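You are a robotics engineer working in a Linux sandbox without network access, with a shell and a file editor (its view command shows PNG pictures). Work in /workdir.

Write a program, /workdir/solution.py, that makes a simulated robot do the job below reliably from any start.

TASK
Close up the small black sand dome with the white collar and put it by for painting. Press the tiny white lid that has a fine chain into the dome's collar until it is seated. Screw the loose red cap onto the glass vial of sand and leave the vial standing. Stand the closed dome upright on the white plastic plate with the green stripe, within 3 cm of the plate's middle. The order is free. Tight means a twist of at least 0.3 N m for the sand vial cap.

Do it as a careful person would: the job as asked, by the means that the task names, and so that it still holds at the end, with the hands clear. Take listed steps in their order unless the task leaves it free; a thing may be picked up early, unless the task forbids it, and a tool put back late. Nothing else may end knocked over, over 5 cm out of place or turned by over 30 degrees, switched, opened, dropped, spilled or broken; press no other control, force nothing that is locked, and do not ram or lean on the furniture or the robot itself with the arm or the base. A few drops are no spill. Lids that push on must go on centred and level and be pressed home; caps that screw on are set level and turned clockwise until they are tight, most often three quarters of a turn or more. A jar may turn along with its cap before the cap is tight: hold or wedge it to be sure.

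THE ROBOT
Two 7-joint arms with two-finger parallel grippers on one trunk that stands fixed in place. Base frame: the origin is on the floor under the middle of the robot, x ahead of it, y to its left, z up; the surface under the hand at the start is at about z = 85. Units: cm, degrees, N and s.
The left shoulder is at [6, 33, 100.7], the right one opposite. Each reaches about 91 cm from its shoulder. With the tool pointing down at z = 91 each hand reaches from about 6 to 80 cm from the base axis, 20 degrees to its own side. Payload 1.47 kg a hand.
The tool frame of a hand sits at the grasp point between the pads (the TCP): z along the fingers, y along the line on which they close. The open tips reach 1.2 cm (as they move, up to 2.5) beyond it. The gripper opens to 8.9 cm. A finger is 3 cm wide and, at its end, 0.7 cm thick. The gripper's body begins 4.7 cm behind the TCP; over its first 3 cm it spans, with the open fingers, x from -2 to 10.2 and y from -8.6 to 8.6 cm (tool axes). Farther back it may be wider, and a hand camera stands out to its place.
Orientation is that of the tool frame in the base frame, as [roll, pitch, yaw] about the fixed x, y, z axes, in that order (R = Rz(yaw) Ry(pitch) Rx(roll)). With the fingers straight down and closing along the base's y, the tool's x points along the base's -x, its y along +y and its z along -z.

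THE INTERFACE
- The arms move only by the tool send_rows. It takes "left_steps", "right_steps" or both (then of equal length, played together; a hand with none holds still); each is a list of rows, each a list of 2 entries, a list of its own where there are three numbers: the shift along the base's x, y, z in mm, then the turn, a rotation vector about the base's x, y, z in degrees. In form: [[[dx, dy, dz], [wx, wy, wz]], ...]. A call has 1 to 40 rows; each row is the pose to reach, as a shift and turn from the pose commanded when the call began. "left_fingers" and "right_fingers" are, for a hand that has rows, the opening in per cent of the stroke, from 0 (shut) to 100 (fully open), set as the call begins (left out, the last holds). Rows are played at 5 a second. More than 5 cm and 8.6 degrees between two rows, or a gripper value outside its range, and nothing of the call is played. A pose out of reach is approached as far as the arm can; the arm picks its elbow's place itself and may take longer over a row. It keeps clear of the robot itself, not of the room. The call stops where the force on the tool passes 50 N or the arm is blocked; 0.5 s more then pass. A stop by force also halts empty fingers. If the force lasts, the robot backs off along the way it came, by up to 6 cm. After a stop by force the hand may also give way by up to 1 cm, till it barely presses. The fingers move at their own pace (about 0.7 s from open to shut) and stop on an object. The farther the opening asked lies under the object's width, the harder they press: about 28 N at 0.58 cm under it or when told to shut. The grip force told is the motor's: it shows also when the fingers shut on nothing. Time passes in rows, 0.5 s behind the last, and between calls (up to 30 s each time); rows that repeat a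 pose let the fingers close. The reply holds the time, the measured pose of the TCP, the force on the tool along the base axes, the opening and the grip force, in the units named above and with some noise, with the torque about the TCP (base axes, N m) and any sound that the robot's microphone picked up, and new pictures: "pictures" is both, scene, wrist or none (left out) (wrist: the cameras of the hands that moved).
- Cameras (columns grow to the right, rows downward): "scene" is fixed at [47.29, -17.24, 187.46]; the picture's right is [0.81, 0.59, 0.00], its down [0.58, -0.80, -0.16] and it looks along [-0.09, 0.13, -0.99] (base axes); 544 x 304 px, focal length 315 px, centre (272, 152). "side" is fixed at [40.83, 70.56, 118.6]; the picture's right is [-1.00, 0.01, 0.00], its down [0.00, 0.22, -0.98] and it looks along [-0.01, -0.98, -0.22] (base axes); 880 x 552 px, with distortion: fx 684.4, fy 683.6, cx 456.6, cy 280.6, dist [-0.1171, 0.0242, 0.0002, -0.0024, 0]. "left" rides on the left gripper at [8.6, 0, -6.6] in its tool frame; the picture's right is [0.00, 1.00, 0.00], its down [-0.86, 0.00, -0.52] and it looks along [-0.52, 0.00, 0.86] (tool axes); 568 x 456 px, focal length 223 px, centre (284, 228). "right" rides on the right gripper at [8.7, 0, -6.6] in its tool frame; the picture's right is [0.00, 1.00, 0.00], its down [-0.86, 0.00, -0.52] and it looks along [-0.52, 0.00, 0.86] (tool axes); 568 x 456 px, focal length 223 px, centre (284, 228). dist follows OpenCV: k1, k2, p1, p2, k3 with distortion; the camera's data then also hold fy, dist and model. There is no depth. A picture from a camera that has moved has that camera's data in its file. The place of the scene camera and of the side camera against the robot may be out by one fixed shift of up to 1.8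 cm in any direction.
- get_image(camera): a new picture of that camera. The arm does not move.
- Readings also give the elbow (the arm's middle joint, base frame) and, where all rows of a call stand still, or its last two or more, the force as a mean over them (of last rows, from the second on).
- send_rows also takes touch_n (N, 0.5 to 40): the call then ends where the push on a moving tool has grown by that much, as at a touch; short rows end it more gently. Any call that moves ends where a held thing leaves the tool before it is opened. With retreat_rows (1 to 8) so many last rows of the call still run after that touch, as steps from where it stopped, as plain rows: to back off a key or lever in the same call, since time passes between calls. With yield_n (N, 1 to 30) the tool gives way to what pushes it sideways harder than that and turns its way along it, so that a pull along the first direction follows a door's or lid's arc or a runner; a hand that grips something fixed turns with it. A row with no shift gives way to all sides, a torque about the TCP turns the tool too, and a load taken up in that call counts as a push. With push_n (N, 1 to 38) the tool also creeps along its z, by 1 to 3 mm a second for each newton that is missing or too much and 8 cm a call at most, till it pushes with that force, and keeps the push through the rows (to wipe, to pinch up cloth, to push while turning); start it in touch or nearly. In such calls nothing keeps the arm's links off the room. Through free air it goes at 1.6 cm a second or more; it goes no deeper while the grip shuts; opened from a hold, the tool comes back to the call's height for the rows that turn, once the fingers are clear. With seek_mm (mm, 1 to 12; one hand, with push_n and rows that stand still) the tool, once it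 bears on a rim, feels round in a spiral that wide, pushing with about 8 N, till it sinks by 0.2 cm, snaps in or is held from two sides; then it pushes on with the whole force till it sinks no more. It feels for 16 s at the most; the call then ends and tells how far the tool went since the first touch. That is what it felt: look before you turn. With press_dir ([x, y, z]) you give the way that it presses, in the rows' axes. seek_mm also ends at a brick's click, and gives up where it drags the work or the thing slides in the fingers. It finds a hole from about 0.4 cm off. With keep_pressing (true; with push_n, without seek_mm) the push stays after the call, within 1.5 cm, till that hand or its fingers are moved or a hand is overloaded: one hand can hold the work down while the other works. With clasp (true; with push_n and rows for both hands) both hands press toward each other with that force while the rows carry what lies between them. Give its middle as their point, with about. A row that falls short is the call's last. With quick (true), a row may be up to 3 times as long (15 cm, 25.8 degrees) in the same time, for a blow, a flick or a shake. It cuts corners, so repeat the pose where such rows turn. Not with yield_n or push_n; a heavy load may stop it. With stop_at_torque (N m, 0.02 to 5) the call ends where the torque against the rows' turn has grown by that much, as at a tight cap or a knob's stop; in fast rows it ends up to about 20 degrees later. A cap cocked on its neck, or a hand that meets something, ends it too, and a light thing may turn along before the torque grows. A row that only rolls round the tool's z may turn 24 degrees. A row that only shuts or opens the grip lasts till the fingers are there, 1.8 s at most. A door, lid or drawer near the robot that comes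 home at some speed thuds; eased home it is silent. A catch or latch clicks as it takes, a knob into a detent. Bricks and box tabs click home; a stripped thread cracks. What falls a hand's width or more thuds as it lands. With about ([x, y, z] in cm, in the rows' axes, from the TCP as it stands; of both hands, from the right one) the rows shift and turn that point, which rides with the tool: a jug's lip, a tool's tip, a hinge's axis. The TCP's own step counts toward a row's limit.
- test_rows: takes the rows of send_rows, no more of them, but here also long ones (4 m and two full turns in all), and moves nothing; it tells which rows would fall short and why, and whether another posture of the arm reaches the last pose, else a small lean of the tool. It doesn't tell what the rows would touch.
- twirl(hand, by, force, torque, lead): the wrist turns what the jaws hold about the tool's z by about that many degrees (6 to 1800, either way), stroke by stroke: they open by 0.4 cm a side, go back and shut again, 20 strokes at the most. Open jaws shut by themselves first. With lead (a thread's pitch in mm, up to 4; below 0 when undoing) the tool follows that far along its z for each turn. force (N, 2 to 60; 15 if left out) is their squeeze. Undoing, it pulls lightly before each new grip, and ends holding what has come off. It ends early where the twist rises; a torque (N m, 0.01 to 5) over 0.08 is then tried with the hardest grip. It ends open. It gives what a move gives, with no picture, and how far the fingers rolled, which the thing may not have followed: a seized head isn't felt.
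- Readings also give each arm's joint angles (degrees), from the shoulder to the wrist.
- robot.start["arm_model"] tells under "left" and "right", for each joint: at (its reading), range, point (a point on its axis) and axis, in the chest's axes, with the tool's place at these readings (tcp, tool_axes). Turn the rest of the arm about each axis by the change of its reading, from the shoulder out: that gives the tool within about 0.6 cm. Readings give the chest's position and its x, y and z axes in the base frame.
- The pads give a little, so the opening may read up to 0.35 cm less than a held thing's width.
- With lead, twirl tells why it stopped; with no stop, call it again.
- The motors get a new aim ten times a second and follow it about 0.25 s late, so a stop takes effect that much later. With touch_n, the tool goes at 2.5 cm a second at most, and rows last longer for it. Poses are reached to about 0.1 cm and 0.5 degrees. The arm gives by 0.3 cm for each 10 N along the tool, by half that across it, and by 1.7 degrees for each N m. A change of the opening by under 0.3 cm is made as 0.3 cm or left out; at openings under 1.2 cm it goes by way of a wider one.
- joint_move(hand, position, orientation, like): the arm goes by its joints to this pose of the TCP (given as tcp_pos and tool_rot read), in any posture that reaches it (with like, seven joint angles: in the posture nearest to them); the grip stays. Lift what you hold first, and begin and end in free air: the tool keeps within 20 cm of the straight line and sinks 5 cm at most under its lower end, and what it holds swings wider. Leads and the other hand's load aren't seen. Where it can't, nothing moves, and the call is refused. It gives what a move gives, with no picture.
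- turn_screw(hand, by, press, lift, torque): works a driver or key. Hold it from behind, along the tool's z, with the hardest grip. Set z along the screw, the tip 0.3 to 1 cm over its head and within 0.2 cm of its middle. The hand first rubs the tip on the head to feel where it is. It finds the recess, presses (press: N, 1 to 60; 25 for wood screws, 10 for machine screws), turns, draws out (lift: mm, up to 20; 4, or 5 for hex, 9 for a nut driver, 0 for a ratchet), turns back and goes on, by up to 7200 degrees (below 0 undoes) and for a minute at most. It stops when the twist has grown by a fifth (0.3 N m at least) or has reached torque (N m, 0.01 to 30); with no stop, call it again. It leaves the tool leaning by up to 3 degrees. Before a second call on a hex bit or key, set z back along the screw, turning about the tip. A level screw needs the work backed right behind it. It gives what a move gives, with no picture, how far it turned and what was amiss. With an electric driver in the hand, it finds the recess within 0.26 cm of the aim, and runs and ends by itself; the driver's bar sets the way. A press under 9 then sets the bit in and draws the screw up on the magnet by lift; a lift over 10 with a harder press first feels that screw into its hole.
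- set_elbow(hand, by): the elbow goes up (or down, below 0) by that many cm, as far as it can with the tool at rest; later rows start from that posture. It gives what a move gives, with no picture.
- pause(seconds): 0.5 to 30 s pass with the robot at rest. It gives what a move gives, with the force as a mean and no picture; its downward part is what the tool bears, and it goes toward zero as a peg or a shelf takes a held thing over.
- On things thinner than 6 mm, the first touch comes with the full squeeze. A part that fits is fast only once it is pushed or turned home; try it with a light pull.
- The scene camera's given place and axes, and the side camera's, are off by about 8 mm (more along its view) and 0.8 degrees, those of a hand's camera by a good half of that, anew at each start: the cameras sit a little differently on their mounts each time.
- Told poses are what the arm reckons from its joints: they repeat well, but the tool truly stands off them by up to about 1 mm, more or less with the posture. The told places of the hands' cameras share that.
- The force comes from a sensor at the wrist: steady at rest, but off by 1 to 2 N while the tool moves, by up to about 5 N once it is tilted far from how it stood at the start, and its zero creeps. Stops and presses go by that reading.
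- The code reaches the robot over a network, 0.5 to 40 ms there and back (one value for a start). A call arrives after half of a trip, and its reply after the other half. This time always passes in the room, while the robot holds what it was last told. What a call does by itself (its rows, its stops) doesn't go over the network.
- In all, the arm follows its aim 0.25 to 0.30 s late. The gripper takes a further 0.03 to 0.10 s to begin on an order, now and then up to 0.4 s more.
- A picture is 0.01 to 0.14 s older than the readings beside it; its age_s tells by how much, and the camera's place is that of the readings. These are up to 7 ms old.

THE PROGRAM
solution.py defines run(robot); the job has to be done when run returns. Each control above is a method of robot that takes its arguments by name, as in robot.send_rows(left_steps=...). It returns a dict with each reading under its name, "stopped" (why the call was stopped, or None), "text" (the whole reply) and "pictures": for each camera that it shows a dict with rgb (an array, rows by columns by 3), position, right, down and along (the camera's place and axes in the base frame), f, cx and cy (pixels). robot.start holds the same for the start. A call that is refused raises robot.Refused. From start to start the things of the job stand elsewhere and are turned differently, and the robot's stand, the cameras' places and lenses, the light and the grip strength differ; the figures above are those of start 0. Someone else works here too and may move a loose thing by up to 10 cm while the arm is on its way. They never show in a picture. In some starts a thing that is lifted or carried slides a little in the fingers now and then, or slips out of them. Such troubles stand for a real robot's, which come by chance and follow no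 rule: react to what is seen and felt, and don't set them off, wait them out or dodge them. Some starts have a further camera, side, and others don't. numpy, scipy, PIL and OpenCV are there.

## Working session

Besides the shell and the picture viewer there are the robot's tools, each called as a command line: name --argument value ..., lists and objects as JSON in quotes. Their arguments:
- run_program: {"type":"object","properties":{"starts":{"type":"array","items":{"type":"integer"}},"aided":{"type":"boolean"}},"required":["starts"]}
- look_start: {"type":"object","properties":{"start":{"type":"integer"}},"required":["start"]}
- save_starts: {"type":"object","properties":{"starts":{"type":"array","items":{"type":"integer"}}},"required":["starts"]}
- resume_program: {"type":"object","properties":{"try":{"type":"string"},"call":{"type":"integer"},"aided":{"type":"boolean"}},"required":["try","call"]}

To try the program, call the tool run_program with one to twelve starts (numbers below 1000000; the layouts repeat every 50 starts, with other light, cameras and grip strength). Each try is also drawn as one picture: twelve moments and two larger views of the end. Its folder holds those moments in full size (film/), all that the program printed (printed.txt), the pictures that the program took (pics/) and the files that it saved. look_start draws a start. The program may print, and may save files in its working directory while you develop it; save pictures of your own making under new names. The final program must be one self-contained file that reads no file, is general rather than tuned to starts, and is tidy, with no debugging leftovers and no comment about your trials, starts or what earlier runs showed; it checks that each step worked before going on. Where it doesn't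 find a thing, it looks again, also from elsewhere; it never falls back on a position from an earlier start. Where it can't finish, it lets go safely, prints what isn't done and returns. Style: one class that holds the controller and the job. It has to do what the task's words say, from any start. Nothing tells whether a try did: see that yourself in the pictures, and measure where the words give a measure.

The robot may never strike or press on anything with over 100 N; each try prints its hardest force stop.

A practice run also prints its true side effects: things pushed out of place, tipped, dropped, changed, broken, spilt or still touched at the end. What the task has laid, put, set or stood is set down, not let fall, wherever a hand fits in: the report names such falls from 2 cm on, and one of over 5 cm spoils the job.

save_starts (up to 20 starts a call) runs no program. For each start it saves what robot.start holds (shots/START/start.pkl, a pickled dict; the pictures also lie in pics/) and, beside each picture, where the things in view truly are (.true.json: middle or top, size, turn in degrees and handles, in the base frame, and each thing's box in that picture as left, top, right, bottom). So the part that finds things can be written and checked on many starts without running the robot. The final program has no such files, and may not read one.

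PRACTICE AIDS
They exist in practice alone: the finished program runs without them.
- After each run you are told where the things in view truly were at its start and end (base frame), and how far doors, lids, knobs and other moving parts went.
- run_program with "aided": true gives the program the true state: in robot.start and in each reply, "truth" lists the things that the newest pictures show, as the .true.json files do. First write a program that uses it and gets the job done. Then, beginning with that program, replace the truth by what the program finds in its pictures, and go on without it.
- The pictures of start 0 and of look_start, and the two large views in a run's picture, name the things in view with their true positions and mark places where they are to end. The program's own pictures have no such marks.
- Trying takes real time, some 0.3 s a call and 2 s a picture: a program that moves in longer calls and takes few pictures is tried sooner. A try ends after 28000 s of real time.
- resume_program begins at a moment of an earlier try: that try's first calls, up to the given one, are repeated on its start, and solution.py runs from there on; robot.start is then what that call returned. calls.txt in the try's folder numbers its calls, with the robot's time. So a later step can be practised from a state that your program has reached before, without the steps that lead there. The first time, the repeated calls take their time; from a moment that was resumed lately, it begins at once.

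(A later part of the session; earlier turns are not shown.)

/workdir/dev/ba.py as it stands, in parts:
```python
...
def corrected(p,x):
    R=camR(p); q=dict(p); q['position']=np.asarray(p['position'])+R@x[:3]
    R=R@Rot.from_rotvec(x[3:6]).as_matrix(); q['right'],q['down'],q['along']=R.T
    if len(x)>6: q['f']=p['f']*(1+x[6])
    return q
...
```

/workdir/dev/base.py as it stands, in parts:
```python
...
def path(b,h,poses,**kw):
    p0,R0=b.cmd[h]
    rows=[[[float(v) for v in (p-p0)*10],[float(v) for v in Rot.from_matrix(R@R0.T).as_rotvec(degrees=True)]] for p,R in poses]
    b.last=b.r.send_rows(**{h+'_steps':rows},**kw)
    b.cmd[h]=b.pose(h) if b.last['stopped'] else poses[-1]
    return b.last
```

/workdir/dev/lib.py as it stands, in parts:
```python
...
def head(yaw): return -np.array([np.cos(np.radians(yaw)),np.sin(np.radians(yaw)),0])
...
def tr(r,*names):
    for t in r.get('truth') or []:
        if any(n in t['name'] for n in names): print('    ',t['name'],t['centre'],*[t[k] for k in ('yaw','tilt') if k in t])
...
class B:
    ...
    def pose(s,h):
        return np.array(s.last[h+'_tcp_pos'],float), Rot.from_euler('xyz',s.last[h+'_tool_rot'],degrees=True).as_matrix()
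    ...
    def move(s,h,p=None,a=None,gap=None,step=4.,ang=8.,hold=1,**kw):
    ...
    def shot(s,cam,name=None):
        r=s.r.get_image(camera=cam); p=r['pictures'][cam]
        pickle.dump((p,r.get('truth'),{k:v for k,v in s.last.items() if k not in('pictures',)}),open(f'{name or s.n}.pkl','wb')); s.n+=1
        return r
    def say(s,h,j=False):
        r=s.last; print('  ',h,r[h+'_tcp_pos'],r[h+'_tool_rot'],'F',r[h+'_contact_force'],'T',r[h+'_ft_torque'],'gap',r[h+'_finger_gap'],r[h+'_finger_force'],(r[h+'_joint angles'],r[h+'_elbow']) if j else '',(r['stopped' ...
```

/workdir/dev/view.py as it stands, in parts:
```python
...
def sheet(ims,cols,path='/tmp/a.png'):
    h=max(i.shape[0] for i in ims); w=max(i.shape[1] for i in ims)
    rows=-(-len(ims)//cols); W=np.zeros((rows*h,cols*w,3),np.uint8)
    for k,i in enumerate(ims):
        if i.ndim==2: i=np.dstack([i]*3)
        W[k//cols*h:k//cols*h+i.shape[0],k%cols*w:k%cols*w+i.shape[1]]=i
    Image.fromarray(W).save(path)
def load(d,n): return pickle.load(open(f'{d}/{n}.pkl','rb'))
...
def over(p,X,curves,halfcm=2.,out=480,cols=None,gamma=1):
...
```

run_program --starts '[11]' --aided true

```text
start 11: the program ran to its end; ended at 63 s after 49 calls; force stops 0; side effects: sand vial is still touched; sand vial/cap is still touched; picture: runs/024_start11/film.png
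truly, at the start (base frame, cm): sand dome middle [39.6, -3.4, 87.2], turned 10.0 degrees; sand vial middle [47.6, -8.1, 88.3], turned -149.0 degrees; styrene plate middle [36.7, -29.1, 85.2], turned 84.0 degrees; brass wire offcut middle [56.0, -3.5, 85.2], turned -88.0 degrees; sand vial cap middle [51.0, -23.0, 85.5], turned -90.0 degrees; pin vice middle [56.7, -15.3, 85.4], turned 84.0 degrees; ruled memo pad middle [64.7, 13.5, 85.2], turned -128.0 degrees; steam dome middle [69.4, 10.6, 89.4], turned -124.0 degrees; red marking pen middle [63.7, 22.6, 85.3], turned 136.0 degrees; lid chain toggle middle [66.9, 15.4, 85.6], turned to -9.2 degrees (shut 0.0, open 110.0); needle file middle [56.7, 33.5, 85.1], turned -86.0 degrees; chained dome lid middle [68.6, 16.3, 86.0], turned 19.0 degrees; glue cap middle [72.2, 18.7, 92.0], turned -78.0 degrees; fine paint brush middle [59.9, -27.3, 85.3], turned 82.0 degrees; small parts bag middle [67.4, 21.4, 85.2]; glue bottle middle [72.2, 18.7, 89.1], turned -78.0 degrees
truly, at the end (base frame, cm): sand dome middle [39.6, -3.4, 87.2], turned 10.0 degrees; sand vial middle [47.6, -8.1, 88.3], turned -149.0 degrees; styrene plate middle [36.7, -29.1, 85.2], turned 84.0 degrees; sand vial cap middle [47.6, -8.1, 91.7], turned -91.0 degrees; brass wire offcut middle [56.0, -3.5, 85.2], turned -88.0 degrees; pin vice middle [56.7, -15.3, 85.4], turned 84.0 degrees; engine black jar lid middle [70.0, -18.0, 88.8], turned -90.0 degrees; engine black paint jar middle [70.0, -18.0, 87.0], turned -90.0 degrees; fine paint brush middle [59.9, -27.3, 85.3], turned 82.0 degrees; ruled memo pad middle [64.7, 13.5, 85.2], turned -128.0 degrees; steam dome middle [69.4, 10.6, 89.4], turned -124.0 degrees; soft dusting brush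 middle [64.5, -29.0, 85.5], turned 96.0 degrees; lid chain toggle middle [66.9, 15.4, 85.6], turned to -9.2 degrees (shut 0.0, open 110.0); chained dome lid middle [68.6, 16.3, 86.0], turned 19.0 degrees; red marking pen middle [63.7, 22.6, 85.3], turned 136.0 degrees; small parts bag middle [67.4, 21.4, 85.2]
truly, parts that move: lid chain toggle turns from 0 (shut) to 110 (open) degrees: -9.2 at the start, -9.2 to -9.2 on the way, -9.2 at the end
72, 130.0]) 
   left [47.58, -6.55, 88.58] [-179.8, -75.1, -90.2] F [-0.5, -0.4, 0.0] T [0.02, -0.04, 0.08] gap 2.77 27.5 ([52.2, 25.7, -29.7, 125.1, 108.9, 74.3, -144.4], [18.39, 21.31, 125.11]) 
     sand vial [47.6, -8.1, 88.3] -149.0 0
     sand vial cap [50.9, -23.0, 95.0] -90.0 0
     sand vial [47.6, -8.1, 88.3] -149.0 0
     sand vial cap [47.6, -8.1, 95.0] -90.0 0
   right [48.04, -8.11, 94.13] [179.8, -0.1, -49.8] F [0.1, 0.0, 1.0] T [0.0, 0.03, 0.0] gap 2.92 16.9  stopped in row 10 (right hand): the force on the tool changed by as mu
     sand vial [47.6, -8.1, 88.3] -149.0 0
     sand vial cap [48.0, -8.1, 92.2] -90.0 0
   right [47.9, -8.06, 94.14] [179.8, -0.1, -49.8] F [-0.2, 0.1, 0.7] T [-0.02, 0.0, 0.0] gap 2.92 17.0  stopped in row 9 (right hand): the force on the tool changed by as muc
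     sand vial [47.6, -8.1, 88.3] -149.0 0
     sand vial cap [47.9, -8.1, 92.2] -90.0 0
   right [47.79, -8.1, 94.13] [179.8, -0.1, -49.8] F [0.0, 0.2, 0.8] T [-0.03, 0.03, -0.02] gap 2.92 16.4  stopped in row 9 (right hand): the force on the tool changed by as muc
     sand vial [47.6, -8.1, 88.3] -149.0 0
     sand vial cap [47.8, -8.1, 92.2] -90.0 0
   right [47.57, -7.82, 94.14] [179.8, -0.1, -49.8] F [-0.1, -0.1, 0.9] T [0.0, 0.01, 0.0] gap 2.92 16.4  stopped in row 10 (right hand): the force on the tool changed by as mu
     sand vial [47.6, -8.1, 88.3] -149.0 0
     sand vial cap [47.6, -7.9, 92.2] -90.0 0
   right [47.6, -7.95, 93.69] [179.7, -0.2, -49.8] F [0.2, -0.6, 0.9] T [-0.09, 0.01, -0.01] gap 2.92 16.2  stopped in row 13 (right hand): the force on the tool changed by as mu
     sand vial [47.6, -8.0, 88.3] -149.0 0
     sand vial cap [47.6, -8.0, 91.7] -91.0 0
   right [47.6, -8.23, 94.16] [-179.7, 0.2, -49.9] F [0.0, -0.1, 0.7] T [0.0, 0.02, 0.0] gap 2.92 17.1  stopped in row 9 (right hand): the force on the tool changed by as muc
     sand vial [47.6, -8.0, 88.3] -149.0 0
     sand vial cap [47.6, -8.3, 92.2] -91.0 1
   right [47.45, -8.12, 94.15] [-179.7, 0.2, -49.9] F [-0.4, 0.0, 1.2] T [0.0, -0.03, 0.0] gap 2.92 17.3  stopped in row 9 (right hand): the force on the tool changed by as muc
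     sand vial [47.6, -8.0, 88.3] -149.0 0
     sand vial cap [47.4, -8.1, 92.1] -91.0 1
   right [47.59, -8.03, 93.67] [-179.9, 0.2, -49.9] F [0.4, 0.1, 0.8] T [0.01, 0.1, 0.0] gap 2.92 16.6  stopped in row 14 (right hand): the force on the tool changed by as mu
     sand vial [47.6, -8.1, 88.3] -149.0 0
     sand vial cap [47.6, -8.1, 91.7] -91.0 1
```

```bash
cd /workdir; head -20 runs/024_start11/printed.txt; tail -3 runs/024_start11/calls.txt
```

```text
   right [51.01, -22.97, 96.96] [179.8, -0.1, -49.9] F [-0.1, 0.1, -0.1] T [-0.03, -0.02, 0.0] gap 4.43 0.0 ([29.3, -1.5, -16.5, 118.1, -0.7, 63.5, 63.0], [10.4, -32.2, 130.1]) 
   right [51.02, -22.99, 87.55] [179.8, -0.1, -49.8] F [0.1, 0.3, 0.2] T [-0.05, 0.01, 0.0] gap 2.92 16.9  
   left [47.64, 1.48, 103.55] [-179.9, -75.1, -90.1] F [-0.4, -0.4, -0.2] T [-0.01, -0.03, 0.05] gap 4.43 0.0 ([49.1, 0.0, -35.2, 129.3, 86.8, 69.9, -126.9], [11.11, 31.72, 130.0]) 
   left [47.58, -6.55, 88.58] [-179.8, -75.1, -90.2] F [-0.5, -0.4, 0.0] T [0.02, -0.04, 0.08] gap 2.77 27.5 ([52.2, 25.7, -29.7, 125.1, 108.9, 74.3, -144.4], [18.39, 21.31, 125.11]) 
     sand vial [47.6, -8.1, 88.3] -149.0 0
     sand vial cap [50.9, -23.0, 95.0] -90.0 0
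     sand vial [47.6, -8.1, 88.3] -149.0 0
     sand vial cap [47.6, -8.1, 95.0] -90.0 0
   right [48.04, -8.11, 94.13] [179.8, -0.1, -49.8] F [0.1, 0.0, 1.0] T [0.0, 0.03, 0.0] gap 2.92 16.9  stopped in row 10 (right hand): the force on the tool changed by as mu
     sand vial [47.6, -8.1, 88.3] -149.0 0
     sand vial cap [48.0, -8.1, 92.2] -90.0 0
   right [47.9, -8.06, 94.14] [179.8, -0.1, -49.8] F [-0.2, 0.1, 0.7] T [-0.02, 0.0, 0.0] gap 2.92 17.0  stopped in row 9 (right hand): the force on the tool changed by as muc
     sand vial [47.6, -8.1, 88.3] -149.0 0
     sand vial cap [47.9, -8.1, 92.2] -90.0 0
   right [47.79, -8.1, 94.13] [179.8, -0.1, -49.8] F [0.0, 0.2, 0.8] T [-0.03, 0.03, -0.02] gap 2.92 16.4  stopped in row 9 (right hand): the force on the tool changed by as muc
     sand vial [47.6, -8.1, 88.3] -149.0 0
     sand vial cap [47.8, -8.1, 92.2] -90.0 0
   right [47.57, -7.82, 94.14] [179.8, -0.1, -49.8] F [-0.1, -0.1, 0.9] T [0.0, 0.01, 0.0] gap 2.92 16.4  stopped in row 10 (right hand): the force on the tool changed by as mu
     sand vial [47.6, -8.1, 88.3] -149.0 0
     sand vial cap [47.6, -7.9, 92.2] -90.0 0
47 59.9 s send_rows
48 63.2 s send_rows
49 63.2 s get_image
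```

```bash
cd /workdir; cat > dev/e19.py <<'E'
def run(robot):
    b=B(robot); h='right'; g='left'
    p=b.pose(h)[0]; Y=-270
    b.move(h,gap=0,hold=3); b.say(h)
    for k in range(9):
        b.move(h,None,Y-40,ang=6,hold=2,stop_at_torque=.34,push_n=4); b.say(h); b.say(g); tr(b.shot(g),'vial')
        if b.last['stopped']: break
        b.move(h,gap=3.8,hold=2)
        b.move(h,None,Y+40); b.move(h,gap=0,hold=3)
    for k in range(3):
        b.last=robot.pause(seconds=1); b.say(h); b.say(g)
    for k in range(6):
        b.move(h,None,b.cmd[h][1]-[1,0,0],hold=2); b.say(h); b.say(g); tr(b.shot(g),'vial')
E
cat dev/lib.py dev/e19.py > solution.py
```

```text
(no output)
```

resume_program --try "runs/024_start11" --call 49 --aided true

```text
start 11: the program ran to its end; ended at 107 s after 33 calls; force stops 0; side effects: sand vial is still touched; sand vial/cap is still touched; picture: runs/025_start11/film.png
truly, at the start (base frame, cm): sand dome middle [39.6, -3.4, 87.2], turned 10.0 degrees; sand vial middle [47.6, -8.1, 88.3], turned -149.0 degrees; styrene plate middle [36.7, -29.1, 85.2], turned 84.0 degrees; brass wire offcut middle [56.0, -3.5, 85.2], turned -88.0 degrees; sand vial cap middle [51.0, -23.0, 85.5], turned -90.0 degrees; pin vice middle [56.7, -15.3, 85.4], turned 84.0 degrees; ruled memo pad middle [64.7, 13.5, 85.2], turned -128.0 degrees; steam dome middle [69.4, 10.6, 89.4], turned -124.0 degrees; red marking pen middle [63.7, 22.6, 85.3], turned 136.0 degrees; lid chain toggle middle [66.9, 15.4, 85.6], turned to -9.2 degrees (shut 0.0, open 110.0); needle file middle [56.7, 33.5, 85.1], turned -86.0 degrees; chained dome lid middle [68.6, 16.3, 86.0], turned 19.0 degrees; glue cap middle [72.2, 18.7, 92.0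], turned -78.0 degrees; fine paint brush middle [59.9, -27.3, 85.3], turned 82.0 degrees; small parts bag middle [67.4, 21.4, 85.2]; glue bottle middle [72.2, 18.7, 89.1], turned -78.0 degrees
truly, at the end (base frame, cm): sand dome middle [39.6, -3.4, 87.2], turned 10.0 degrees; sand vial middle [47.5, -8.1, 88.3], turned -151.0 degrees; styrene plate middle [36.7, -29.1, 85.2], turned 84.0 degrees; sand vial cap middle [47.5, -8.0, 91.4], turned 7.0 degrees; brass wire offcut middle [56.0, -3.5, 85.2], turned -88.0 degrees; pin vice middle [56.7, -15.3, 85.4], turned 84.0 degrees; engine black jar lid middle [70.0, -18.0, 88.8], turned -90.0 degrees; fine paint brush middle [59.9, -27.3, 85.3], turned 82.0 degrees; engine black paint jar middle [70.0, -18.0, 87.0], turned -90.0 degrees; ruled memo pad middle [64.7, 13.5, 85.2], turned -128.0 degrees; steam dome middle [69.4, 10.6, 89.4], turned -124.0 degrees; soft dusting brush middle [64.5, -29.0, 85.5], turned 96.0 degrees; lid chain toggle middle [66.9, 15.4, 85.6], turned to -9.2 degrees (shut 0.0, open 110.0); chained dome lid middle [68.6, 16.3, 86.0], turned 19.0 degrees; red marking pen middle [63.7, 22.6, 85.3], turned 136.0 degrees; small parts bag middle [67.4, 21.4, 85.2]
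truly, parts that move: lid chain toggle turns from 0 (shut) to 110 (open) degrees: -9.2 at the start, -9.2 to -9.2 on the way, -9.2 at the end
ight [47.58, -8.07, 92.83] [-179.7, -0.2, -67.1] F [0.3, -0.1, 0.3] T [0.03, 0.04, -0.1] gap 2.88 28.0  
   left [47.55, -6.52, 88.56] [-179.6, -75.2, -90.8] F [-0.6, -0.5, 0.5] T [0.04, -0.03, 0.13] gap 2.77 27.5  
   right [47.58, -8.07, 92.83] [-179.7, -0.2, -67.1] F [0.2, 0.0, 0.4] T [0.02, 0.02, -0.1] gap 2.88 28.0  
   left [47.55, -6.52, 88.56] [-179.6, -75.2, -90.8] F [-0.7, -0.6, 0.7] T [0.08, -0.04, 0.15] gap 2.77 28.1  
   right [47.58, -8.07, 92.83] [-179.7, -0.2, -67.1] F [0.2, 0.2, 0.3] T [0.0, 0.02, -0.1] gap 2.88 28.2  
   left [47.55, -6.52, 88.56] [-179.6, -75.2, -90.8] F [-0.8, -0.6, 0.6] T [0.06, -0.05, 0.17] gap 2.77 27.7  
   right [47.58, -8.07, 92.83] [-179.8, -0.2, -67.6] F [0.0, -0.1, 0.2] T [0.0, 0.03, 0.02] gap 2.88 27.3  
   left [47.55, -6.52, 88.56] [-179.7, -75.2, -90.9] F [-0.5, -0.6, 0.2] T [0.03, -0.02, 0.02] gap 2.77 27.9  
     sand vial [47.6, -8.1, 88.3] -150.0 0
     sand vial cap [47.6, -8.1, 91.4] 11.0 0
   right [47.57, -8.06, 92.83] [-179.8, -0.2, -68.4] F [-0.2, -0.3, 0.2] T [0.02, 0.03, 0.23] gap 2.88 28.2  
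   left [47.55, -6.52, 88.56] [-179.8, -75.2, -91.2] F [-0.1, -0.4, 0.5] T [0.06, -0.01, -0.21] gap 2.77 28.1  
     sand vial [47.6, -8.1, 88.3] -150.0 0
     sand vial cap [47.6, -8.1, 91.4] 10.0 0
   right [47.55, -8.06, 92.83] [-179.8, -0.2, -69.1] F [-0.3, -0.4, 0.0] T [0.0, 0.0, 0.37] gap 2.88 27.9  
   left [47.54, -6.52, 88.56] [-179.8, -75.2, -91.4] F [-0.2, 0.0, 0.6] T [0.06, -0.01, -0.35] gap 2.77 28.0  
     sand vial [47.6, -8.1, 88.3] -150.0 0
     sand vial cap [47.5, -8.1, 91.4] 10.0 0
   right [47.55, -8.06, 92.83] [-179.8, -0.2, -70.0] F [0.1, -0.5, 0.1] T [0.03, 0.03, 0.41] gap 2.88 27.9  
   left [47.54, -6.52, 88.56] [-179.8, -75.2, -91.5] F [-0.2, -0.3, 0.4] T [0.05, -0.01, -0.4] gap 2.77 27.8  
     sand vial [47.5, -8.1, 88.3] -150.0 0
     sand vial cap [47.5, -8.1, 91.4] 9.0 0
   right [47.54, -8.06, 92.83] [-179.8, -0.2, -71.0] F [0.1, -0.5, -0.1] T [0.01, 0.01, 0.45] gap 2.88 28.2  
   left [47.53, -6.51, 88.56] [-179.8, -75.2, -91.6] F [-0.4, 0.0, 0.3] T [0.03, -0.02, -0.39] gap 2.77 27.7  
     sand vial [47.5, -8.1, 88.3] -151.0 0
     sand vial cap [47.5, -8.0, 91.4] 8.0 0
   right [47.54, -8.06, 92.82] [-179.8, -0.2, -71.9] F [0.1, -0.6, 0.1] T [0.03, 0.01, 0.46] gap 2.88 27.1  
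   left [47.53, -6.51, 88.56] [-179.8, -75.2, -91.6] F [-0.3, 0.0, 0.1] T [-0.01, -0.02, -0.43] gap 2.77 28.2  
     sand vial [47.5, -8.1, 88.3] -151.0 0
     sand vial cap [47.5, -8.0, 91.4] 7.0 0
```

```bash
cd /workdir; head -32 runs/025_start11/printed.txt
```

```text
   right [47.56, -8.03, 93.68] [180.0, 0.3, -49.9] F [0.3, 0.2, 0.4] T [-0.01, 0.05, 0.01] gap 2.92 27.2  
   right [47.59, -8.02, 93.6] [179.8, 0.0, -130.3] F [-1.7, 0.8, 3.3] T [0.11, -0.04, 0.02] gap 2.92 27.3  
   left [47.57, -6.54, 88.56] [179.7, -75.2, -89.8] F [1.1, -0.9, -0.5] T [-0.01, 0.06, 0.04] gap 2.77 28.0  
     sand vial [47.6, -8.1, 88.3] -149.0 0
     sand vial cap [47.6, -8.1, 91.6] -171.0 0
SHORT right [47.6 -8.  93.6] [-3.103e+02 -0.000e+00  2.000e-01] [47.53 -8.09 93.36] 0.5 None
   right [47.53, -8.05, 93.31] [179.8, 0.2, -130.2] F [-1.1, -0.2, 3.9] T [-0.04, 0.0, 0.02] gap 2.88 28.3  
   left [47.56, -6.52, 88.56] [180.0, -75.1, -90.0] F [0.1, -0.1, 0.0] T [0.07, 0.01, 0.06] gap 2.77 28.2  
     sand vial [47.6, -8.1, 88.3] -149.0 0
     sand vial cap [47.6, -8.1, 91.5] 109.0 0
   right [47.53, -8.05, 93.06] [179.9, -0.1, -129.8] F [-1.3, 0.8, 3.8] T [0.02, 0.06, 0.0] gap 2.88 27.6  
   left [47.56, -6.53, 88.56] [-179.9, -75.1, -90.1] F [0.3, -0.3, 0.1] T [0.09, 0.0, 0.1] gap 2.77 28.3  
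     sand vial [47.6, -8.1, 88.3] -149.0 0
     sand vial cap [47.6, -8.1, 91.4] 29.0 0
   right [47.59, -8.07, 92.83] [-179.7, -0.2, -67.1] F [0.6, 0.2, 0.7] T [0.02, 0.01, -0.09] gap 2.88 28.2  stopped in row 4 (right hand): the torque grew by the amount asked; th
   left [47.55, -6.52, 88.56] [-179.7, -75.2, -90.7] F [-1.1, -0.8, 0.4] T [0.05, -0.06, 0.16] gap 2.77 27.8  stopped in row 4 (right hand): the torque grew by the amount asked; th
     sand vial [47.6, -8.1, 88.3] -150.0 0
     sand vial cap [47.6, -8.1, 91.4] 12.0 0
   right [47.58, -8.07, 92.83] [-179.7, -0.2, -67.1] F [0.3, -0.1, 0.3] T [0.03, 0.04, -0.1] gap 2.88 28.0  
   left [47.55, -6.52, 88.56] [-179.6, -75.2, -90.8] F [-0.6, -0.5, 0.5] T [0.04, -0.03, 0.13] gap 2.77 27.5  
   right [47.58, -8.07, 92.83] [-179.7, -0.2, -67.1] F [0.2, 0.0, 0.4] T [0.02, 0.02, -0.1] gap 2.88 28.0  
   left [47.55, -6.52, 88.56] [-179.6, -75.2, -90.8] F [-0.7, -0.6, 0.7] T [0.08, -0.04, 0.15] gap 2.77 28.1  
   right [47.58, -8.07, 92.83] [-179.7, -0.2, -67.1] F [0.2, 0.2, 0.3] T [0.0, 0.02, -0.1] gap 2.88 28.2  
   left [47.55, -6.52, 88.56] [-179.6, -75.2, -90.8] F [-0.8, -0.6, 0.6] T [0.06, -0.05, 0.17] gap 2.77 27.7  
   right [47.58, -8.07, 92.83] [-179.8, -0.2, -67.6] F [0.0, -0.1, 0.2] T [0.0, 0.03, 0.02] gap 2.88 27.3  
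   left [47.55, -6.52, 88.56] [-179.7, -75.2, -90.9] F [-0.5, -0.6, 0.2] T [0.03, -0.02, 0.02] gap 2.77 27.9  
     sand vial [47.6, -8.1, 88.3] -150.0 0
     sand vial cap [47.6, -8.1, 91.4] 11.0 0
   right [47.57, -8.06, 92.83] [-179.8, -0.2, -68.4] F [-0.2, -0.3, 0.2] T [0.02, 0.03, 0.23] gap 2.88 28.2  
   left [47.55, -6.52, 88.56] [-179.8, -75.2, -91.2] F [-0.1, -0.4, 0.5] T [0.06, -0.01, -0.21] gap 2.77 28.1  
     sand vial [47.6, -8.1, 88.3] -150.0 0
     sand vial cap [47.6, -8.1, 91.4] 10.0 0
```

```bash
cd /workdir; cat > dev/e20.py <<'E'
def run(robot):
    b=B(robot); g='left'
    b.move('right',[30,-42,115],-30)
    F=np.array([68.6,16.5,86.1])
    b.move(g,[50,16,112],20,gap=8.9); r=b.shot(g)
    b.move(g,[62,16,110],60); r=b.shot(g)
    for t in r['truth']:
        if t['centre'][0]>60 and 'size' in t: print(t['name'],t['centre'],t['size'],end=';')
    for y,d in ((20,4),(90,4),(150,4),(210,6)):
        b.move(g,np.r_[F[:2],97]-head(y)*d,y); b.shot(g)
    Y=87
    T=F+head(Y)*.9
    b.move(g,np.r_[T[:2],97],Y,gap=2.3); b.shot(g)
    b.move(g,np.r_[T[:2],91],step=2,touch_n=3); b.shot(g); b.say(g)
    b.move(g,np.r_[T[:2],87.5],step=.15,touch_n=2); b.shot(g); b.say(g)
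    b.move(g,b.cmd[g][0]+Z*.12); b.move(g,gap=1.1,hold=4); b.say(g); tr(b.shot(g),'chain')
    z=b.cmd[g][0][2]
    b.move(g,np.r_[T[:2],z+2.5],step=.5); b.say(g); tr(b.shot(g),'chain')
    S=np.array([47,6,85.])
    b.move(g,[60,16,z+2.5],step=1.5);b.move(g,S+Z*5,120,step=1.5); b.say(g); tr(b.shot(g),'chain')
    b.move(g,S+Z*2.3,step=.15,touch_n=2); b.say(g); tr(b.shot(g),'chain')
    b.move(g,gap=2.3,hold=3); tr(b.shot(g),'chain')
    b.move(g,S+Z*6,step=1); b.move(g,gap=8.9,hold=3); tr(b.shot(g),'chain')
    b.move(g,S+Z*6,60); tr(b.shot(g),'chain')
    b.move(g,S+Z*6,180); tr(b.shot(g),'chain')
E
cat dev/lib.py dev/e20.py > solution.py
```

```text
(no output)
```

run_program --starts '[11]' --aided true

```text
start 11: the program ran to its end; ended at 50 s after 38 calls; force stops 0; side effects: none; picture: runs/026_start11/film.png
truly, at the start (base frame, cm): sand dome middle [39.6, -3.4, 87.2], turned 10.0 degrees; sand vial middle [47.6, -8.1, 88.3], turned -149.0 degrees; styrene plate middle [36.7, -29.1, 85.2], turned 84.0 degrees; brass wire offcut middle [56.0, -3.5, 85.2], turned -88.0 degrees; sand vial cap middle [51.0, -23.0, 85.5], turned -90.0 degrees; pin vice middle [56.7, -15.3, 85.4], turned 84.0 degrees; ruled memo pad middle [64.7, 13.5, 85.2], turned -128.0 degrees; steam dome middle [69.4, 10.6, 89.4], turned -124.0 degrees; red marking pen middle [63.7, 22.6, 85.3], turned 136.0 degrees; lid chain toggle middle [66.9, 15.4, 85.6], turned to -9.2 degrees (shut 0.0, open 110.0); needle file middle [56.7, 33.5, 85.1], turned -86.0 degrees; chained dome lid middle [68.6, 16.3, 86.0], turned 19.0 degrees; glue cap middle [72.2, 18.7, 92.0], turned -78.0 degrees; fine paint brush middle [59.9, -27.3, 85.3], turned 82.0 degrees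; small parts bag middle [67.4, 21.4, 85.2]; glue bottle middle [72.2, 18.7, 89.1], turned -78.0 degrees
truly, at the end (base frame, cm): sand dome middle [39.6, -3.4, 87.2], turned 10.0 degrees; sand vial middle [47.6, -8.1, 88.3], turned -149.0 degrees; styrene plate middle [36.7, -29.1, 85.2], turned 84.0 degrees; brass wire offcut middle [56.0, -3.5, 85.2], turned -88.0 degrees; ruled memo pad middle [64.7, 13.5, 85.2], turned -128.0 degrees; lid chain toggle middle [66.9, 15.4, 85.6], turned to -11.2 degrees (shut 0.0, open 110.0); steam dome middle [69.5, 10.6, 89.4], turned -124.0 degrees; red marking pen middle [63.7, 22.6, 85.3], turned 136.0 degrees; chained dome lid middle [68.6, 16.3, 86.1], turned 20.0 degrees; pin vice middle [56.7, -15.3, 85.4], turned 84.0 degrees; small parts bag middle [67.4, 21.4, 85.2]; glue cap middle [72.2, 18.7, 92.0], turned -78.0 degrees; glue bottle middle [72.2, 18.7, 89.1], turned -78.0 degrees; needle file middle [56.7, 33.5, 85.1], turned -86.0 degrees; cement brush cap middle [75.6, 13.7, 88.3], turned -94.0 degrees; sand vial cap middle [51.0, -23.0, 85.5], turned -90.0 degrees
truly, parts that move: lid chain toggle turns from 0 (shut) to 110 (open) degrees: -9.2 at the start, -11.2 to -9.2 on the way, -11.2 at the end; parts box lid turns from 0 (shut) to 105 (open) degrees: -0 at the start, -0 to -0 on the way, -0 at the end
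glue cap [72.2, 18.7, 92.0] [1.6, 1.6, 3.4];steam dome [69.4, 10.6, 89.4] [7.0, 6.5, 8.1];talc pot cap [78.8, 21.6, 93.6] [2.0, 2.0, 0.8];cement brush cap [75.6, 13.7, 88.3] [2.4, 2.4, 5.4];weathering wash bottle cap [79.3, 11.1, 93.0] [1.9, 1.8, 1.2];chained dome lid [68.6, 16.3, 86.0] [1.4, 1.4, 1.7];glue bottle [72.2, 18.7, 89.1] [3.0, 3.0, 8.2];ruled memo pad [64.7, 13.5, 85.2] [10.5, 14.8, 0.4];talc pot [78.8, 21.6, 91.8] [2.2, 2.3, 3.8];red marking pen [63.7, 22.6, 85.3] [11.8, 0.6, 0.5];mould rubber block [77.4, 26.2, 91.1] [6.0, 4.0, 2.4];   left [68.57, 15.61, 90.97] [-179.9, 0.1, -93.0] F [0.0, 0.0, 0.6] T [0.0, -0.01, -0.01] gap 2.27 0.1  
   left [68.56, 15.54, 88.77] [-179.9, 0.1, -93.0] F [-0.1, 0.2, 1.1] T [-0.05, -0.03, -0.02] gap 2.27 0.1  stopped in row 18 (left hand): the force on the tool changed by as muc
   left [68.56, 15.63, 88.87] [-179.9, 0.1, -93.0] F [0.2, 0.2, 0.8] T [-0.04, 0.01, -0.01] gap 1.12 1.2  
     chained dome lid [68.6, 16.3, 86.0] 20.0 76
     lid chain toggle [66.9, 15.4, 85.6]
   left [68.56, 15.68, 91.35] [-179.9, 0.1, -93.0] F [-0.1, 0.0, 0.3] T [0.01, -0.02, -0.01] gap 1.08 0.1  
     chained dome lid [68.6, 16.3, 86.1] 20.0 75
     lid chain toggle [66.9, 15.4, 85.6]
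   left [47.04, 6.05, 89.95] [179.9, -0.1, -59.8] F [0.0, 0.4, 0.5] T [-0.05, 0.0, -0.02] gap 1.08 0.0  
     lid chain toggle [66.9, 15.4, 85.6]
     chained dome lid [68.6, 16.3, 86.1] 20.0 75
   left [47.02, 6.05, 87.49] [179.9, 0.0, -59.9] F [0.2, 0.2, 0.8] T [-0.03, 0.03, -0.01] gap 1.08 0.1  stopped in row 20 (left hand): the force on the tool changed by as muc
     lid chain toggle [66.9, 15.4, 85.6]
     chained dome lid [68.6, 16.3, 86.1] 20.0 75
     lid chain toggle [66.9, 15.4, 85.6]
     chained dome lid [68.6, 16.3, 86.1] 20.0 75
     lid chain toggle [66.9, 15.4, 85.6]
     chained dome lid [68.6, 16.3, 86.1] 20.0 75
     lid chain toggle [66.9, 15.4, 85.6]
     chained dome lid [68.6, 16.3, 86.1] 20.0 75
     lid chain toggle [66.9, 15.4, 85.6]
     chained dome lid [68.6, 16.3, 86.1] 20.0 75
```

```bash
cd /workdir; head -5 runs/026_start11/printed.txt; cat > /tmp/v.py <<'E'
import sys,glob; sys.path.insert(0,'dev')
from view import *; from ba import corrected
x=np.load('dev/x11.npy'); ims=[]; X=np.array([68.6,16.3,86.])
for n in range(17):
    p,t,L=load('runs/026_start11',n); p=corrected(p,x)
    for a in t:
        if a['name']=='chained dome lid': X=np.array(a['centre'])
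    ims.append(over(p,X,[],halfcm=3.2,out=320))
sheet(ims,5)
E
python3 /tmp/v.py
```

```text
glue cap [72.2, 18.7, 92.0] [1.6, 1.6, 3.4];steam dome [69.4, 10.6, 89.4] [7.0, 6.5, 8.1];talc pot cap [78.8, 21.6, 93.6] [2.0, 2.0, 0.8];cement brush cap [75.6, 13.7, 88.3] [2.4, 2.4, 5.4];weathering wash bottle cap [79.3, 11.1, 93.0] [1.9, 1.8, 1.2];chained dome lid [68.6, 16.3, 86.0] [1.4, 1.4, 1.7];glue bottle [72.2, 18.7, 89.1] [3.0, 3.0, 8.2];ruled memo pad [64.7, 13.5, 85.2] [10.5, 14.8, 0.4];talc pot [78.8, 21.6, 91.8] [2.2, 2.3, 3.8];red marking pen [63.7, 22.6, 85.3] [11.8, 0.6, 0.5];mould rubber block [77.4, 26.2, 91.1] [6.0, 4.0, 2.4];   left [68.57, 15.61, 90.97] [-179.9, 0.1, -93.0] F [0.0, 0.0, 0.6] T [0.0, -0.01, -0.01] gap 2.27 0.1  
   left [68.56, 15.54, 88.77] [-179.9, 0.1, -93.0] F [-0.1, 0.2, 1.1] T [-0.05, -0.03, -0.02] gap 2.27 0.1  stopped in row 18 (left hand): the force on the tool changed by as muc
   left [68.56, 15.63, 88.87] [-179.9, 0.1, -93.0] F [0.2, 0.2, 0.8] T [-0.04, 0.01, -0.01] gap 1.12 1.2  
     chained dome lid [68.6, 16.3, 86.0] 20.0 76
     lid chain toggle [66.9, 15.4, 85.6]
```

View /tmp/a.png

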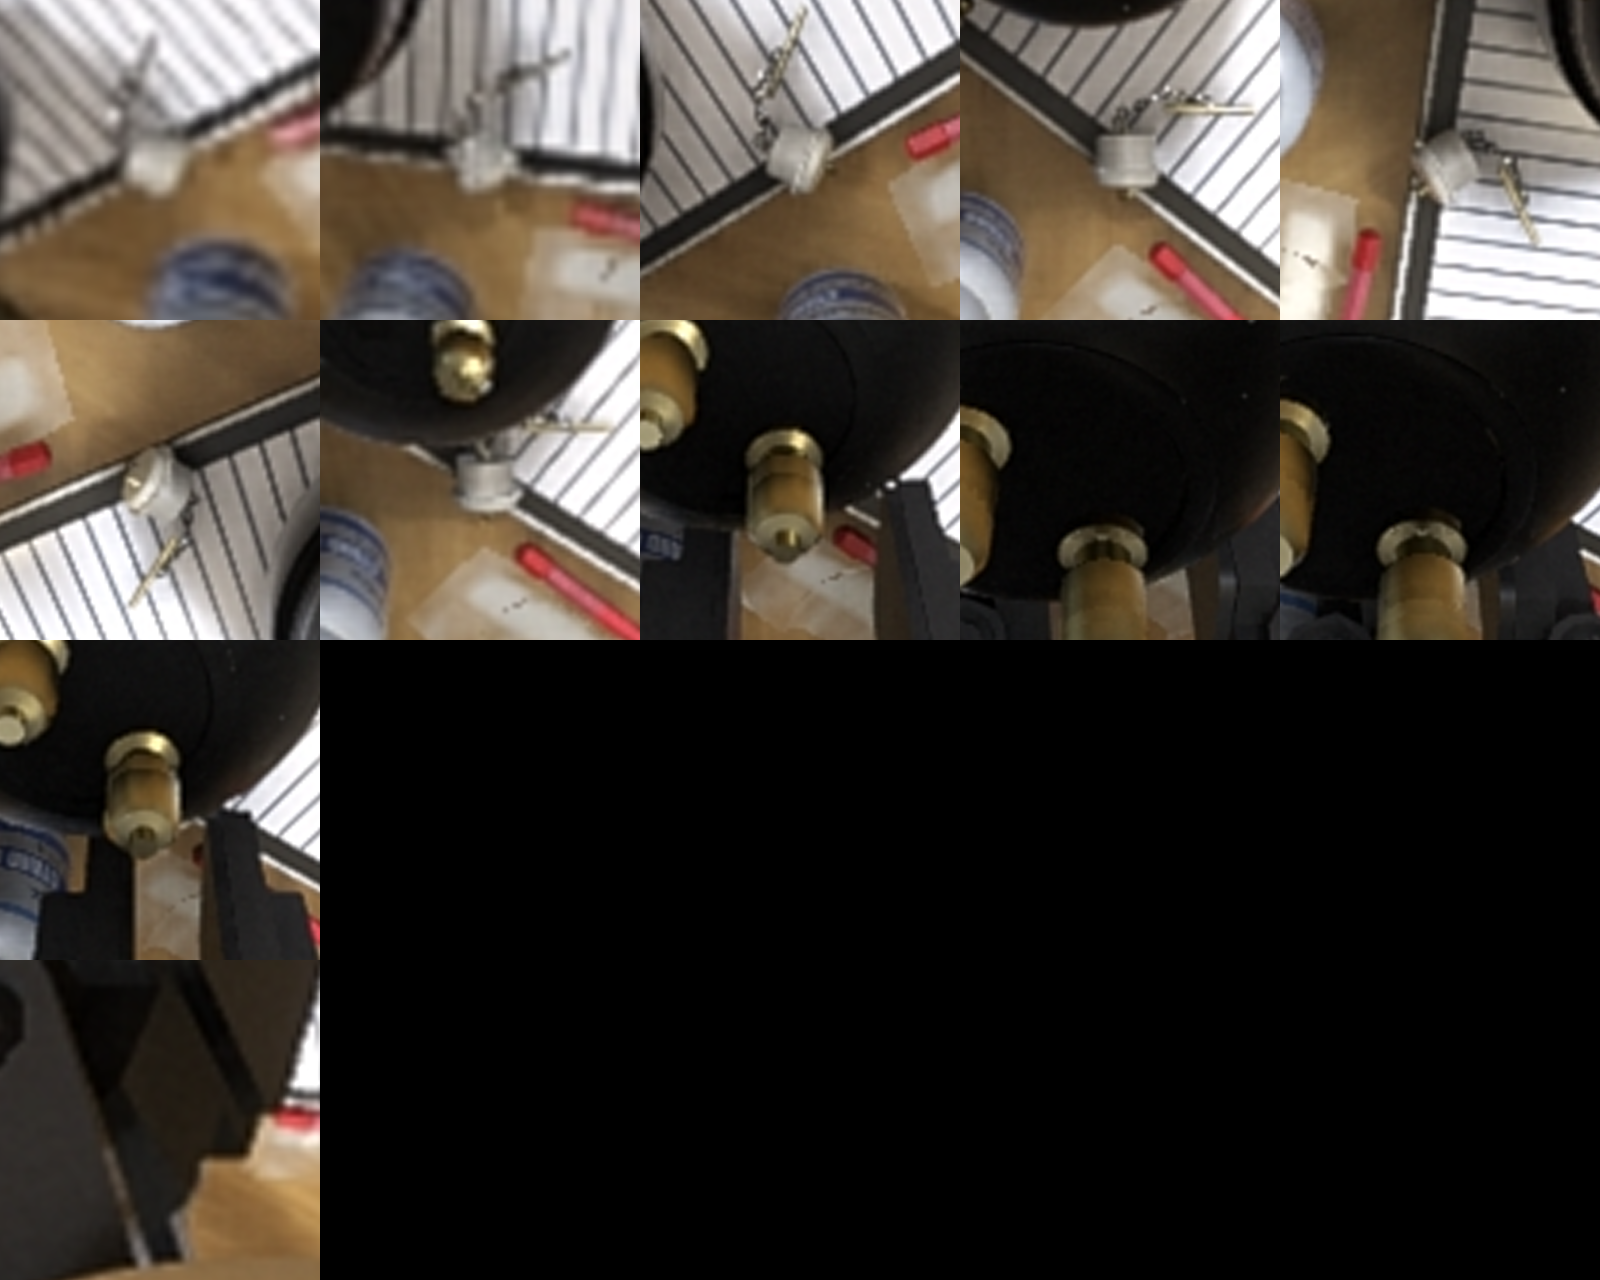

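```bash
cd /workdir; cat > /tmp/v.py <<'E'
import sys,glob; sys.path.insert(0,'dev')
from view import *; from ba import corrected
x=np.load('dev/x11.npy'); ims=[]
for n in range(6):
    p,t,L=load('runs/026_start11',n); ims.append(p['rgb'])
sheet(ims,3)
E
python3 /tmp/v.py
```

```text
(no output)
```

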